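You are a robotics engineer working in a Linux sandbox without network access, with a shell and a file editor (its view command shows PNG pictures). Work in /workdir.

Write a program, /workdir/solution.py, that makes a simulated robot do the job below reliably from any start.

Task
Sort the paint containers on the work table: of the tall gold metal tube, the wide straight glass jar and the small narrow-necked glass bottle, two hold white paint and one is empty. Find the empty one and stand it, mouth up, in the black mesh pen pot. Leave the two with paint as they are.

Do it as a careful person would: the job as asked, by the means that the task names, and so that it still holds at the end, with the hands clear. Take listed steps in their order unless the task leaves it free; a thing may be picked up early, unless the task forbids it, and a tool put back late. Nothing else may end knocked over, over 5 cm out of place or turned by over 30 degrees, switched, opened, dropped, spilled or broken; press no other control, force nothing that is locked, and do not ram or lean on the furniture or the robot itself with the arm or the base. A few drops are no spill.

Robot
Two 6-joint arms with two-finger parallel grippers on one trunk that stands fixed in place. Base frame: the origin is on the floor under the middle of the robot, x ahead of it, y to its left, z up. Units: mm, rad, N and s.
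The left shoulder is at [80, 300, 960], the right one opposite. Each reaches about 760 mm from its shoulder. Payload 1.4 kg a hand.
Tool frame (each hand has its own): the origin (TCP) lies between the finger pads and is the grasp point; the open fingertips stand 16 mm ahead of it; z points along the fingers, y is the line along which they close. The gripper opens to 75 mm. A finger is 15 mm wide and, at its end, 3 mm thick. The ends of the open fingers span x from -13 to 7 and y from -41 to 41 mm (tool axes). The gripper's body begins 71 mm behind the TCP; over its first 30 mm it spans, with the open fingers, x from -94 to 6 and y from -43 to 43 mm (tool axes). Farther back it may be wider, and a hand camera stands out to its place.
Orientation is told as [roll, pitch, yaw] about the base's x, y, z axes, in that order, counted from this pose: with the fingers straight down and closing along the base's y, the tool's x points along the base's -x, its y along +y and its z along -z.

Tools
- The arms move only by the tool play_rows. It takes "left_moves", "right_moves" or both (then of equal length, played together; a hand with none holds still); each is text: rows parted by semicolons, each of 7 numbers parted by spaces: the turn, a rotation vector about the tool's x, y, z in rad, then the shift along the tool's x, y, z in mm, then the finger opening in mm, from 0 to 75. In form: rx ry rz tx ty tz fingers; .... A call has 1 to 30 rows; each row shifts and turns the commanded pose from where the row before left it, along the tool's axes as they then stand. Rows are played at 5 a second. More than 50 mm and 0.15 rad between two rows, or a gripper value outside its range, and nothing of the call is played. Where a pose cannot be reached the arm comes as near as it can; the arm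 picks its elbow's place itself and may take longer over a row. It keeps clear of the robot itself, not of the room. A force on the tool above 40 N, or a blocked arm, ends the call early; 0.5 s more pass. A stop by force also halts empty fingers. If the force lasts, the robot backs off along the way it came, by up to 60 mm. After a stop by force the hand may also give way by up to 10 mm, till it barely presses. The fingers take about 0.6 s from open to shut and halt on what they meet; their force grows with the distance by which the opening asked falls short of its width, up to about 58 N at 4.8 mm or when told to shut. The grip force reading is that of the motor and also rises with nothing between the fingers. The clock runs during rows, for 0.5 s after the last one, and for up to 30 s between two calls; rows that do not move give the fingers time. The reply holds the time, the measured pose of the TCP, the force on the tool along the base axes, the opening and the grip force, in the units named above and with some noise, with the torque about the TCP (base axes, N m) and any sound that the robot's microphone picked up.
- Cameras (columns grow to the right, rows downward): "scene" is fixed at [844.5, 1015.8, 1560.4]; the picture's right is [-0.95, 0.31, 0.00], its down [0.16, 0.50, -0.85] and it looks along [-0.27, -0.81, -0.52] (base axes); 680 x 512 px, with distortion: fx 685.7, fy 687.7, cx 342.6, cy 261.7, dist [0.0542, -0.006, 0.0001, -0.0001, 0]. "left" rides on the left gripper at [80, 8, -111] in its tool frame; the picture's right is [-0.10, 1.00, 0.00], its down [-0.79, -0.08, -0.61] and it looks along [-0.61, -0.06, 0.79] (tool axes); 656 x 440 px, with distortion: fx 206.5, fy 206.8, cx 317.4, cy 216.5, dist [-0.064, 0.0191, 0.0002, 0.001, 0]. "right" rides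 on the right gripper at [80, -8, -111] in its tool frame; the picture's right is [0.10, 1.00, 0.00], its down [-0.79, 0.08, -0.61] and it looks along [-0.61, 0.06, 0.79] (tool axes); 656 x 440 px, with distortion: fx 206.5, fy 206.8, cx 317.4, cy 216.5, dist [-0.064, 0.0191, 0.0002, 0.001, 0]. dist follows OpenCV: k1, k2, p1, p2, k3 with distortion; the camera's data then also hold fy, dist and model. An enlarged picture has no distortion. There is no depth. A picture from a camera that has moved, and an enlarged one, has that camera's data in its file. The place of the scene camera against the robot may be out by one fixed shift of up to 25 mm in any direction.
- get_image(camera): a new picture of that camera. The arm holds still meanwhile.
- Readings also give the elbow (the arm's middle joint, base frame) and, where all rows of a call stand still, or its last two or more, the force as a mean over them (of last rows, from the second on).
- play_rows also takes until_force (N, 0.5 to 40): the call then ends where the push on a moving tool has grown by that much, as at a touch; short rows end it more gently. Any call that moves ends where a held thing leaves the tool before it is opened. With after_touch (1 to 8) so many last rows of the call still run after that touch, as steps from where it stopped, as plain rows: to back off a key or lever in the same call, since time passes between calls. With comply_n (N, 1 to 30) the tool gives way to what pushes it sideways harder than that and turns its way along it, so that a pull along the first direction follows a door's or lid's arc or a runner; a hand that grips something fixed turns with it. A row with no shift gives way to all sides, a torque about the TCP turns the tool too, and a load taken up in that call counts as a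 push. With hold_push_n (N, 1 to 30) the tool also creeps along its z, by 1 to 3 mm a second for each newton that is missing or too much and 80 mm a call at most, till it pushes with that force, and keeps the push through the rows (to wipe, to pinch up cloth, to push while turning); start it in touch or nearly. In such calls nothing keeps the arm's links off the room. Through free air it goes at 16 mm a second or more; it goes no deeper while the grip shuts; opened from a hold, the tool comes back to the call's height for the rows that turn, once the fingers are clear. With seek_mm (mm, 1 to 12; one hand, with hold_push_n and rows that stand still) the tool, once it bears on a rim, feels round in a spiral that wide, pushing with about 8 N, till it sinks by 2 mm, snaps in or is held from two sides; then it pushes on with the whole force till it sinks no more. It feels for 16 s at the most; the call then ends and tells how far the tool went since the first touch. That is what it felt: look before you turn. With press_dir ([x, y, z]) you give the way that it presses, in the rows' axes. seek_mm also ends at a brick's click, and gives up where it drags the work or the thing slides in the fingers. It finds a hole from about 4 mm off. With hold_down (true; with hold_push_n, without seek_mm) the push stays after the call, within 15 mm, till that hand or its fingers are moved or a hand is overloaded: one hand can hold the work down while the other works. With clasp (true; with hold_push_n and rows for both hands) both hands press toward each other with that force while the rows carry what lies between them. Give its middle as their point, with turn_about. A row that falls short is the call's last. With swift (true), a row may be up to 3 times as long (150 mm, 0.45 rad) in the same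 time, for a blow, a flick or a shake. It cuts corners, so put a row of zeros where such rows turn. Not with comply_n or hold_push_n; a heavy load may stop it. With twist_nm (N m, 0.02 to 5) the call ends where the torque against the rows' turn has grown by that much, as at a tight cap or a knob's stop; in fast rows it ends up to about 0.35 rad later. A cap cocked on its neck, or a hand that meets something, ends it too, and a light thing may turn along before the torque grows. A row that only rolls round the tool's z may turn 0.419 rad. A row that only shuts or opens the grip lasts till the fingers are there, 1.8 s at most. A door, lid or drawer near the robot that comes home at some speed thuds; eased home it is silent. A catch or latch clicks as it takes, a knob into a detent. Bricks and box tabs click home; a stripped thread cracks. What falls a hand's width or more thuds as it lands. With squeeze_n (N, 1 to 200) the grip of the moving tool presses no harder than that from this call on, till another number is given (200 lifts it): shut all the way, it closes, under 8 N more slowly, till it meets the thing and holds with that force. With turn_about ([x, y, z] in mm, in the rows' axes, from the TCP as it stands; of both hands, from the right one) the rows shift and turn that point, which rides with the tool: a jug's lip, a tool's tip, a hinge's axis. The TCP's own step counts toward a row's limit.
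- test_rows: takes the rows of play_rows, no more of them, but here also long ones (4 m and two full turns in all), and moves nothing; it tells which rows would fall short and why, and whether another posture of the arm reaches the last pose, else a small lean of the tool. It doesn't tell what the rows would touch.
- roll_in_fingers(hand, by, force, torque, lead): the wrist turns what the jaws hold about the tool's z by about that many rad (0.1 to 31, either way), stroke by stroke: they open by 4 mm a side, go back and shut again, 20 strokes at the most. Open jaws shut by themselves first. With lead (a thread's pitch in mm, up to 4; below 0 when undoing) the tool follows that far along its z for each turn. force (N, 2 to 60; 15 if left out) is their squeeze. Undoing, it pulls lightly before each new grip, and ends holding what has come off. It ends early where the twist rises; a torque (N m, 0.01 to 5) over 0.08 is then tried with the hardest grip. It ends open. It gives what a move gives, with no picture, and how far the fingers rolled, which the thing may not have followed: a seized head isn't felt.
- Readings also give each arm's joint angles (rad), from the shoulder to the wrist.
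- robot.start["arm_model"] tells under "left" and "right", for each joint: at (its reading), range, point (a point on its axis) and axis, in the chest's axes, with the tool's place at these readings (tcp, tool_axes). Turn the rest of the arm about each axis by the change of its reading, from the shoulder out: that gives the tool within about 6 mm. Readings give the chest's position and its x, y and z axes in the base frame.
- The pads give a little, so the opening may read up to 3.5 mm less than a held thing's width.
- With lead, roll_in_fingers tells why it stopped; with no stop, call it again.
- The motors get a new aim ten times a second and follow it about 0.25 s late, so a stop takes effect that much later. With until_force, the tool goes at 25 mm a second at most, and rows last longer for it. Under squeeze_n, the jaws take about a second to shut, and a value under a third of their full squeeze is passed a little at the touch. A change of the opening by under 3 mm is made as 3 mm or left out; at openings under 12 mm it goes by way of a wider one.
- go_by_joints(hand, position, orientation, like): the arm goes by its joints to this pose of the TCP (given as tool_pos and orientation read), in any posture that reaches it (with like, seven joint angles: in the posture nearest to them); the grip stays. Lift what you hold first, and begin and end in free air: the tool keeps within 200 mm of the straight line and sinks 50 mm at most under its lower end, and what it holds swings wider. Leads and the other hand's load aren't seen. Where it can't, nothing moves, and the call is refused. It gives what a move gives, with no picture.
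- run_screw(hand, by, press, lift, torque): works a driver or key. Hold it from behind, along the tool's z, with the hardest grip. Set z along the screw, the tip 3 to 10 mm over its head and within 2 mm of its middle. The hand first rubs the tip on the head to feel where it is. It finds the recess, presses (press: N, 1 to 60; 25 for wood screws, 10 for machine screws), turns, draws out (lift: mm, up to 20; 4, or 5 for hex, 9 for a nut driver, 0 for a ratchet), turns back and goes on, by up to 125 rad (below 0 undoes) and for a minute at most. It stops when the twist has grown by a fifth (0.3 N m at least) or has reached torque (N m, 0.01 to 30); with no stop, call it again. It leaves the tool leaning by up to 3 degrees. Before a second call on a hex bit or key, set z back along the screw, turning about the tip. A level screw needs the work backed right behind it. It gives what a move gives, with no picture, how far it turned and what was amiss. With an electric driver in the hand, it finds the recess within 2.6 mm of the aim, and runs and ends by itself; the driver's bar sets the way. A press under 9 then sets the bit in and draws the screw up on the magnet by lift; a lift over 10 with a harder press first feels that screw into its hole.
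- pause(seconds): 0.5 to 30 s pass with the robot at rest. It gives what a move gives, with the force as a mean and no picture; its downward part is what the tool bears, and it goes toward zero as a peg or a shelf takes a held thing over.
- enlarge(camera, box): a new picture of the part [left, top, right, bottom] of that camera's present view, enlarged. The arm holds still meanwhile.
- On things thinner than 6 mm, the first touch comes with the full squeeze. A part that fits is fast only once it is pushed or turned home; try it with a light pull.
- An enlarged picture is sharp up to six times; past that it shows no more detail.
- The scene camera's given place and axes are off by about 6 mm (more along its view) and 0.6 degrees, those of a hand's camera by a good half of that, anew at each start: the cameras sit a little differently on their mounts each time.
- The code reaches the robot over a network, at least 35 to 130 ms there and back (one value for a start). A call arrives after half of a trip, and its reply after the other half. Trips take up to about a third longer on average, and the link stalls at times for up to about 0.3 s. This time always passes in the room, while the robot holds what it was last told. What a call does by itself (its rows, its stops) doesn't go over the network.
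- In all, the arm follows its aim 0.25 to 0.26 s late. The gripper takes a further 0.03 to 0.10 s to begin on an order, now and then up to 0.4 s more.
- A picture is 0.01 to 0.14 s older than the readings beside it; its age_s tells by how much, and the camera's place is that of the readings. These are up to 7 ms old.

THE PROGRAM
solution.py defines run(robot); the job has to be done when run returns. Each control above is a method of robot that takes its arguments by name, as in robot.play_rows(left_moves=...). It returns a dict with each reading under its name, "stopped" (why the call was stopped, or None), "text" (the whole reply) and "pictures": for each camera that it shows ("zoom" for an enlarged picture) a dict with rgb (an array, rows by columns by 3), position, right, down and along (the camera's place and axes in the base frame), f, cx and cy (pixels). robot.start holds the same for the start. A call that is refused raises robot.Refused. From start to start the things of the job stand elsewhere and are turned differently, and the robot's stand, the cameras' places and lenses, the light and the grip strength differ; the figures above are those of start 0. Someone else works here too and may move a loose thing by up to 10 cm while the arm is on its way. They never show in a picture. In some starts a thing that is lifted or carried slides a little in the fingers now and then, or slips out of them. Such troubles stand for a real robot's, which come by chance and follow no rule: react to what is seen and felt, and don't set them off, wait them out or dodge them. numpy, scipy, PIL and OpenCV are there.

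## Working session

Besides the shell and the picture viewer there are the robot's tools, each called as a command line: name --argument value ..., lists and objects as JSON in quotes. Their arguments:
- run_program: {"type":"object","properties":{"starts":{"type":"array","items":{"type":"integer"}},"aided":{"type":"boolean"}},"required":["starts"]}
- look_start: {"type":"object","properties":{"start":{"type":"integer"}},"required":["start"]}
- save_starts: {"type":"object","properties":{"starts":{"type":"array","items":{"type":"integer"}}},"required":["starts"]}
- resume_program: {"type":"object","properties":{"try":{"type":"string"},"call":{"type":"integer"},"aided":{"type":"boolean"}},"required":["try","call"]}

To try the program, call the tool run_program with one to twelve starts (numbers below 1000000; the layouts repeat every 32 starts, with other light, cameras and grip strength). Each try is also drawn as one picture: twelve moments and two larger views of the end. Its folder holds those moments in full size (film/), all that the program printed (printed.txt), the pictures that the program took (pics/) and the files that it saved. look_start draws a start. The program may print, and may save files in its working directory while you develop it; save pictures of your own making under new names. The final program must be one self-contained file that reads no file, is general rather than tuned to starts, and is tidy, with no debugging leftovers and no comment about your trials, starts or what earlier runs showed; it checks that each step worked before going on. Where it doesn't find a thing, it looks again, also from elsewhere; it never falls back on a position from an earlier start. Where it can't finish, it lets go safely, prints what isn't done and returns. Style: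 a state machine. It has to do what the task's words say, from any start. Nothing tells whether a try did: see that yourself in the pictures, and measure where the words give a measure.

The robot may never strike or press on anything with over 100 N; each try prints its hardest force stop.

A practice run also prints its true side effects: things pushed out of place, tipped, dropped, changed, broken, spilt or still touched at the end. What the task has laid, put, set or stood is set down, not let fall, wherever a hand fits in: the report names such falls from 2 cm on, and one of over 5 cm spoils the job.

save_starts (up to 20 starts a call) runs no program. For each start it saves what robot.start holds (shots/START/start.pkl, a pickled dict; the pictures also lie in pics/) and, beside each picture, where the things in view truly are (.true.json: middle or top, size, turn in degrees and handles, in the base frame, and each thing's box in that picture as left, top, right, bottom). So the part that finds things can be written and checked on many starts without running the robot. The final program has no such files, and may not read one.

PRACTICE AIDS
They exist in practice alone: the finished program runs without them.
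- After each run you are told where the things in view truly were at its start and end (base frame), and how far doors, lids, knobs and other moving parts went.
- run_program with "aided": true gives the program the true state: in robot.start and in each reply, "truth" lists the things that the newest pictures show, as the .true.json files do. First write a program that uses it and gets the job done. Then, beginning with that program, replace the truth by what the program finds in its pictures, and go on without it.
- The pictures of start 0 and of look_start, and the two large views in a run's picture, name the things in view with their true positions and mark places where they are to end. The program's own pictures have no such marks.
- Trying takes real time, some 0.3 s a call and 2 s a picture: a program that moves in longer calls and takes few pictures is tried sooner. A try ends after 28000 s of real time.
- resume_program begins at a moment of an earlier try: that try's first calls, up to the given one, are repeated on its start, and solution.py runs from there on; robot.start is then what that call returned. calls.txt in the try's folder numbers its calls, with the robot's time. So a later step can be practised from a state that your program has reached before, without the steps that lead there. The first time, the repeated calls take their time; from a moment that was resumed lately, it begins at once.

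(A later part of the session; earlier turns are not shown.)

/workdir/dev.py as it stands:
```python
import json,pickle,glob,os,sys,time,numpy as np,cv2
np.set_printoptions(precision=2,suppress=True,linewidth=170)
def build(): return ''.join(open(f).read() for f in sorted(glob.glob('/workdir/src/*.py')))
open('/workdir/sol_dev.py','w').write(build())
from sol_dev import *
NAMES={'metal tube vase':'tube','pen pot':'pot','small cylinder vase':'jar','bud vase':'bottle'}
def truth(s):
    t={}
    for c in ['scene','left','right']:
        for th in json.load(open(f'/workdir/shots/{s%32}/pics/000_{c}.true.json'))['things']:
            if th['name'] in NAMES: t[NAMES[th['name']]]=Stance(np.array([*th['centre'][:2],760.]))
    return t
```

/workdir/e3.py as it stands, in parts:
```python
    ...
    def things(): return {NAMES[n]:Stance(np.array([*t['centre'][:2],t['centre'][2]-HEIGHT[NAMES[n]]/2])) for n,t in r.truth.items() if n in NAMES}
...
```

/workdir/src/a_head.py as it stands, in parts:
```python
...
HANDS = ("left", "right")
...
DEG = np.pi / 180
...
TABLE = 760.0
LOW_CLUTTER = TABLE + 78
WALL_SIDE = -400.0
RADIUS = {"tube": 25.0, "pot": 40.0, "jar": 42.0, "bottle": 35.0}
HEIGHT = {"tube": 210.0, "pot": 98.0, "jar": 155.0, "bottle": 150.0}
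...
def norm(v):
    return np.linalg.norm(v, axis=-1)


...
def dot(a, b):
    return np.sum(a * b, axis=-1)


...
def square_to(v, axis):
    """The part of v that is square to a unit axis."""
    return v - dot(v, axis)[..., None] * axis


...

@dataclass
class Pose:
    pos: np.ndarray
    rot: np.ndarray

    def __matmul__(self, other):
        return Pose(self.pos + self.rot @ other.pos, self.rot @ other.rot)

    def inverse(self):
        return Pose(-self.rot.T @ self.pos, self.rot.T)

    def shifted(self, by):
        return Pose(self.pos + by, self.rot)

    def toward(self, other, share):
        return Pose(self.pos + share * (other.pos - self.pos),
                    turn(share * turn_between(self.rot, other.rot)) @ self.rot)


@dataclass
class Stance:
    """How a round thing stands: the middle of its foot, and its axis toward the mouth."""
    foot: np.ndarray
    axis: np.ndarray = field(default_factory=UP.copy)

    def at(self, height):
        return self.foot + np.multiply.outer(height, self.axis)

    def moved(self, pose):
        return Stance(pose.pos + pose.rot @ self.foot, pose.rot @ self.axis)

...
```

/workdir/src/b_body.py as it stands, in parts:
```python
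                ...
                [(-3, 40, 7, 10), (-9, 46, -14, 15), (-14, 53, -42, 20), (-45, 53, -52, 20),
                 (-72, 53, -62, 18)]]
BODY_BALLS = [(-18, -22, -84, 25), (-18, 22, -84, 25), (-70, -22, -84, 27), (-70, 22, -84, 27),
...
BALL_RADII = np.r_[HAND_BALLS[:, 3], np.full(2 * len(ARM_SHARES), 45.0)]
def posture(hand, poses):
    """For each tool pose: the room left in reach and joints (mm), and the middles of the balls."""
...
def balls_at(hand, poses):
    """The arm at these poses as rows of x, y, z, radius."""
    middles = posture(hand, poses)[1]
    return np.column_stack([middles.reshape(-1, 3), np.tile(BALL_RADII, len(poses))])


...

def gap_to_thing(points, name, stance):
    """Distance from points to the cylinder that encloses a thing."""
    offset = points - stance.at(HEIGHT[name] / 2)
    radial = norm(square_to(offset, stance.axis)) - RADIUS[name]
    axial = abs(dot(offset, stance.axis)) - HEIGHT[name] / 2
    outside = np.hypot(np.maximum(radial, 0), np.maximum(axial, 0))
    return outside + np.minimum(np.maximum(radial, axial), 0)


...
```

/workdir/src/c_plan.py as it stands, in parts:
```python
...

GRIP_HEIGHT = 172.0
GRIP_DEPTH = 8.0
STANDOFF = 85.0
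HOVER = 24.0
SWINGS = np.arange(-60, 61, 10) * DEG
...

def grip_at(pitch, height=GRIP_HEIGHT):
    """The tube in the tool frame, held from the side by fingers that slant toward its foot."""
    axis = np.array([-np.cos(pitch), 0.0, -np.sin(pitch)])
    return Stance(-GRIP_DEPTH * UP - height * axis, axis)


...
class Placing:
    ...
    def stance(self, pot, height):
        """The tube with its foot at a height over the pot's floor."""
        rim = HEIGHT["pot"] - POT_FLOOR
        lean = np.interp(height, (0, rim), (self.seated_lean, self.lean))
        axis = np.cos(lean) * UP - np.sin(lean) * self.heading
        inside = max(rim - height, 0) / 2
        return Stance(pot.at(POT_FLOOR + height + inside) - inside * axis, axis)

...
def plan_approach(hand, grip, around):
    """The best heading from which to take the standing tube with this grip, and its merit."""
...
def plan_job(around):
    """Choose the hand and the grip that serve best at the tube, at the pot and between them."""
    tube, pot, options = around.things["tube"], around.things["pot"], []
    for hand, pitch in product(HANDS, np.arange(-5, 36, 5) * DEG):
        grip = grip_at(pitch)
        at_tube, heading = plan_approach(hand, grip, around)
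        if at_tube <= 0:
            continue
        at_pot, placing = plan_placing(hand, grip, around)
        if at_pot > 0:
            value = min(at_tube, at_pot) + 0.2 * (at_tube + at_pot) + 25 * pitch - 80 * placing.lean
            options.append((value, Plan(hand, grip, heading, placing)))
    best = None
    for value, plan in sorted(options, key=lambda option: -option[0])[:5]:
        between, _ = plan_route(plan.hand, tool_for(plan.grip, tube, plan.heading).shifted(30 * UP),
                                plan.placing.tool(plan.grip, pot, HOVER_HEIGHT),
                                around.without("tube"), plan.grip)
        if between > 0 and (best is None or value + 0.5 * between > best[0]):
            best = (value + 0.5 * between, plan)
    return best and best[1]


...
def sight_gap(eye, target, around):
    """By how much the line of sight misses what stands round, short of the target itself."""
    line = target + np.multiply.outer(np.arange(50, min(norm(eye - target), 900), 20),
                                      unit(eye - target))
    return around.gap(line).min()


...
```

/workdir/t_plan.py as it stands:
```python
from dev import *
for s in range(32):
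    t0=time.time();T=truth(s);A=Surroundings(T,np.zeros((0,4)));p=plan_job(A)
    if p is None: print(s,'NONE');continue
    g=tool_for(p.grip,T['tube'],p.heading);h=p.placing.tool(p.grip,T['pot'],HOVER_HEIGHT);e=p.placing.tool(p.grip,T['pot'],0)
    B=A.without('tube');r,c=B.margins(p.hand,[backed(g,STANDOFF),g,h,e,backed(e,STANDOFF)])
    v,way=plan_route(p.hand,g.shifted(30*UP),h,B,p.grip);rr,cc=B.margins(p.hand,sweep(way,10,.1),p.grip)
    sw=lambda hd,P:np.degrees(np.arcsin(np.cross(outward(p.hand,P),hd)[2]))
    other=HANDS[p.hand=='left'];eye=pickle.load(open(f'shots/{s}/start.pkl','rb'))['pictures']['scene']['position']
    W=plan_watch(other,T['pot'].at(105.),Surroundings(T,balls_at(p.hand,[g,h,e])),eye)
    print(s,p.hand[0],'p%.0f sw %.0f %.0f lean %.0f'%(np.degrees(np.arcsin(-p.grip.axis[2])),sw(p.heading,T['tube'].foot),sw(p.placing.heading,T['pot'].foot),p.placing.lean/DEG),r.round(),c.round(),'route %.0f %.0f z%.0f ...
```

```bash
cd /workdir; python - <<'E'
s=open('src/a_head.py').read()
s=s.replace('''LOW_CLUTTER = TABLE + 78
WALL_SIDE = -400.0
''','''CLUTTER_SIDE, CLUTTER_TOP = -120.0, TABLE + 65  # low office things lie to the right of this
WALL_SIDE = -400.0
''')
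open('src/a_head.py','w').write(s)
s=open('src/b_body.py').read()
a=s.index('@dataclass\nclass Surroundings')
s=s[:a]+'''@dataclass
class Surroundings:
    """What an arm has to keep clear of: the room, the things of the job and the other arm."""
    things: dict
    balls: np.ndarray = field(default_factory=lambda: np.zeros((0, 4)))

    def without(self, *names):
        rest = {name: stance for name, stance in self.things.items() if name not in names}
        return Surroundings(rest, self.balls)

    def gap(self, points):
        gaps = [np.full(points.shape[:-1], 1000.0)]
        gaps += [gap_to_thing(points, name, stance) for name, stance in self.things.items()]
        if len(self.balls):
            apart = norm(points[..., None, :] - self.balls[:, :3]) - self.balls[:, 3]
            gaps.append(apart.min(axis=-1))
        return np.min(gaps, axis=0)

    def margins(self, hand, poses, held=None):
        """For each pose: the room in reach, and the clearance of the arm and a held tube."""
        room, balls = posture(hand, poses)
        gaps = np.min([self.gap(balls), gap_to_room(balls), balls[..., 2] - TABLE], axis=0)
        clear = (gaps - BALL_RADII).min(axis=1)
        if held is not None:
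            spine = np.array([held.moved(p).at(np.linspace(18, 190, 6)) for p in poses])
            gaps = np.minimum(self.gap(spine), gap_to_room(spine))
            clear = np.minimum(clear, gaps.min(axis=1) - RADIUS["tube"] - 2)
        return room, clear
'''
s=s.replace('''def gap_to_thing(points, name, stance):
    """Distance from points to the cylinder that encloses a thing."""
    offset = points - stance.at(HEIGHT[name] / 2)
    radial = norm(square_to(offset, stance.axis)) - RADIUS[name]
    axial = abs(dot(offset, stance.axis)) - HEIGHT[name] / 2
    outside = np.hypot(np.maximum(radial, 0), np.maximum(axial, 0))
    return outside + np.minimum(np.maximum(radial, axial), 0)
''','''def gap_to_corner(beside, above):
    """Distance to a solid, given how far beside it and above it points are."""
    outside = np.hypot(np.maximum(beside, 0), np.maximum(above, 0))
    return outside + np.minimum(np.maximum(beside, above), 0)


def gap_to_thing(points, name, stance):
    """Distance from points to the cylinder that encloses a thing."""
    offset = points - stance.at(HEIGHT[name] / 2)
    return gap_to_corner(norm(square_to(offset, stance.axis)) - RADIUS[name],
                         abs(dot(offset, stance.axis)) - HEIGHT[name] / 2)


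def gap_to_room(points):
    clutter = gap_to_corner(points[..., 1] - CLUTTER_SIDE, points[..., 2] - CLUTTER_TOP)
    return np.minimum(clutter, points[..., 1] - WALL_SIDE)
''')
s=s.replace("(-72, 53, -62, 18)]]","(-72, 53, -62, 18), (-30, 49, -26, 14)]]")
open('src/b_body.py','w').write(s)
s=open('src/c_plan.py').read()
s=s.replace("GRIP_HEIGHT = 172.0\n","GRIP_HEIGHTS = (132.0, 146.0, 170.0)\n")
s=s.replace("def grip_at(pitch, height=GRIP_HEIGHT):","def grip_at(pitch, height):")
s=s.replace('''    for hand, pitch in product(HANDS, np.arange(-5, 36, 5) * DEG):
        grip = grip_at(pitch)
        at_tube, heading = plan_approach(hand, grip, around)
''','''    for hand, pitch, height in product(HANDS, np.arange(0, 36, 5) * DEG, GRIP_HEIGHTS):
        if (HEIGHT["tube"] - height) * np.sin(pitch) > PALM_ROOM:
            continue
        grip = grip_at(pitch, height)
        at_tube, heading = plan_approach(hand, grip, around)
''').replace('''            value = min(at_tube, at_pot) + 0.2 * (at_tube + at_pot) + 25 * pitch - 80 * placing.lean
''','''            value = (min(at_tube, at_pot) + 0.2 * (at_tube + at_pot)
                     + 25 * pitch - 80 * placing.lean - 0.6 * height)
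''').replace("GRIP_DEPTH = 8.0\n","GRIP_DEPTH = 8.0\nPALM_ROOM = 24.0\n")
open('src/c_plan.py','w').write(s)
s=open('t_plan.py').read()
s=s.replace("'p%.0f sw","'h%.0f '%(-p.grip.foot@p.grip.axis),'p%.0f sw").replace("len(W),W[0].pos.round()","len(W),W[0].pos.round(),'sight %.0f work %.0f'%tuple(sight_gap(np.array(eye),T['pot'].at(105.),Surroundings({},b)) for b in (balls_at(other,W[:1]),balls_at(p.hand,[h])))")
open('t_plan.py','w').write(s)
E
python t_plan.py
```

```text
0 l h145  p10 sw 0 0 lean 0 [143.  95.  73.  98. 144.] [ 71.  56. 109.  42.  68.] route 70 15 z1027 15 [ 398.  -44. 1048.] sight 301 work 99 1.0s
1 l h168  p15 sw -40 -10 lean 10 [ 81.  54.  48.  46. 124.] [29. 29. 69. 41. 34.] route 40 15 z1049 12 [ 476. -224. 1014.] sight 237 work 131 1.0s
2 l h145  p10 sw 0 0 lean 7 [ 77. 129.  46.  45. 129.] [ 71.  56. 104.  43.  64.] route 46 15 z1026 11 [ 401.  -35. 1082.] sight 240 work 21 1.5s
3 r h167  p20 sw -20 10 lean 0 [147.  87.  58.  99. 165.] [37. 29. 63. 44. 51.] route 54 15 z1119 5 [ 381.  218. 1082.] sight 394 work 101 1.2s
4 l h167  p25 sw -40 0 lean 0 [ 85. 111.  53.  99. 159.] [ 53.  46. 107.  42.  50.] route 53 15 z1049 19 [ 516. -140. 1014.] sight 96 work 64 1.4s
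5 r h169  p10 sw 20 0 lean 0 [113.  42.  51.  82. 162.] [30. 24. 61. 19. 34.] route 36 15 z1051 10 [ 480.   36. 1048.] sight 247 work 119 0.9s
6 r h167  p25 sw 0 -20 lean 10 [169. 109.  52.  58. 118.] [65. 65. 62. 41. 61.] route 52 15 z1047 2 [ 497.  103. 1082.] sight 195 work 92 1.4s
7 r h145  p5 sw -40 -20 lean 7 [ 49.  84.  41.  38. 113.] [53. 46. 64. 44. 47.] route 41 15 z1027 8 [ 541.  131. 1048.] sight 249 work 55 1.4s
8 l h131  p10 sw -40 -10 lean 4 [ 55.  89.  35.  39. 120.] [57. 39. 49. 29. 17.] route 35 15 z1048 18 [ 427.  -81. 1048.] sight 283 work 40 1.1s
9 l h145  p5 sw 30 10 lean 0 [ 63.  88.  62.  81. 120.] [53. 46. 97. 44. 51.] route 62 15 z1027 13 [ 583. -130. 1014.] sight 172 work 84 1.4s
10 r h167  p25 sw 20 -10 lean 10 [138.  85.  56.  61. 128.] [42. 29. 63. 52. 53.] route 56 15 z1047 12 [ 556.  172. 1048.] sight 88 work 123 1.0s
11 l h144  p15 sw 30 0 lean 0 [119. 116.  76. 107. 162.] [ 71.  53. 121.  41.  72.] route 76 15 z1026 17 [ 436. -115. 1014.] sight 230 work 108 1.4s
12 l h168  p15 sw 30 -40 lean 4 [ 79. 123.  55.  76.  77.] [35. 30. 80. 42. 40.] route 55 15 z1050 22 [ 444.  -14. 1014.] sight 218 work 102 1.3s
13 l h145  p10 sw 10 0 lean 7 [108. 144.  47.  46. 130.] [ 71.  56. 104.  43.  64.] route 47 15 z1026 16 [ 563. -129. 1014.] sight 217 work 119 1.4s
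14 r h131  p5 sw -10 -30 lean 0 [ 82. 122.  52.  67. 116.] [39. 32. 64. 30. 40.] route 52 15 z1013 7 [ 536.  206. 1082.] sight 160 work 85 1.5s
15 l h131  p10 sw 40 10 lean 0 [ 50.  86.  33.  53. 133.] [57. 15. 83. 28. 27.] route 33 15 z1013 5 [ 443.  -74. 1082.] sight 320 work 35 1.5s
16 l h145  p5 sw 0 0 lean 0 [ 60.  93.  49.  68. 125.] [53. 46. 97. 44. 57.] route 49 15 z1027 14 [ 380.  -33. 1082.] sight 389 work 102 1.5s
17 r h167  p25 sw 0 0 lean 0 [165. 104.  50.  96. 156.] [42. 31. 63. 54. 63.] route 50 15 z1119 2 [ 476.  234. 1082.] sight 383 work 111 1.3s
18 l h166  p30 sw -20 0 lean 10 [163. 121.  41.  46. 109.] [ 43.  24. 107.  49.  56.] route 41 14 z1047 14 [ 471. -191. 1014.] sight 188 work 41 0.9s
19 l h145  p5 sw 10 0 lean 7 [123.  71.  42.  37. 122.] [53. 46. 92. 44. 47.] route 42 15 z1027 15 [ 597. -184. 1014.] sight 214 work 34 0.9s
20 l h168  p15 sw 20 -20 lean 10 [143.  77.  35.  34. 105.] [40. 46. 68. 42. 40.] route 35 15 z1049 19 [ 532.  -92. 1014.] sight 205 work 38 1.0s
21 l h145  p5 sw -30 0 lean 7 [ 48.  81.  44.  39. 122.] [53. 46. 92. 44. 47.] route 44 15 z1027 10 [ 418.  -25. 1082.] sight 383 work 95 1.6s
22 l h143  p20 sw 0 0 lean 0 [170. 105.  91. 128. 148.] [ 74.  53. 127.  40.  77.] route 91 15 z1025 20 [ 437.  -72. 1014.] sight 223 work 82 1.2s
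23 l h169  p10 sw -30 -10 lean 10 [ 89. 130.  25.  19. 100.] [75. 47. 49. 31. 30.] route 25 15 z1049 9 [ 615.  -95. 1014.] sight 234 work 121 1.4s
24 l h167  p25 sw -30 0 lean 10 [120. 147.  37.  40. 110.] [ 37.  23. 117.  63.  69.] route 37 15 z1047 15 [ 556. -113. 1014.] sight 221 work 47 1.3s
25 l h143  p20 sw 0 -20 lean 7 [118. 158.  45.  52. 119.] [41. 28. 68. 40. 32.] route 45 15 z1025 20 [ 464.  -70. 1014.] sight 241 work 92 1.3s
26 r h130  p15 sw -10 -50 lean 0 [112.  35.  45.  66.  41.] [36. 40. 64. 27. 60.] route 33 15 z1012 9 [ 437.  122. 1082.] sight 171 work 86 1.2s
27 l h170  p0 sw -10 50 lean 0 [120.  41.  41.  51.  22.] [14. 23. 48. 20. 16.] route 41 15 z1052 5 [ 416. -195. 1048.] sight 58 work 20 0.8s
28 l h131  p10 sw -40 30 lean 0 [ 76.  47.  45.  66. 119.] [47. 42. 79. 28. 29.] route 45 15 z1083 10 [ 434. -202. 1048.] sight 308 work 57 1.0s
29 l h143  p20 sw 20 0 lean 0 [ 84. 140.  80. 117. 159.] [86. 53. 94. 40. 55.] route 80 15 z1025 13 [ 456. -141. 1014.] sight 215 work 19 1.4s
30 r h144  p15 sw 0 -20 lean 0 [120.  41.  84. 116. 163.] [37. 48. 65. 40. 30.] route 34 15 z1096 3 [ 380.  100. 1137.] sight 381 work 90 1.4s
31 l h144  p15 sw 20 0 lean 0 [155.  87.  87. 119. 150.] [ 53.  55. 121.  41.  72.] route 80 15 z1026 12 [ 232.  -38. 1082.] sight 373 work 103 1.4s
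```

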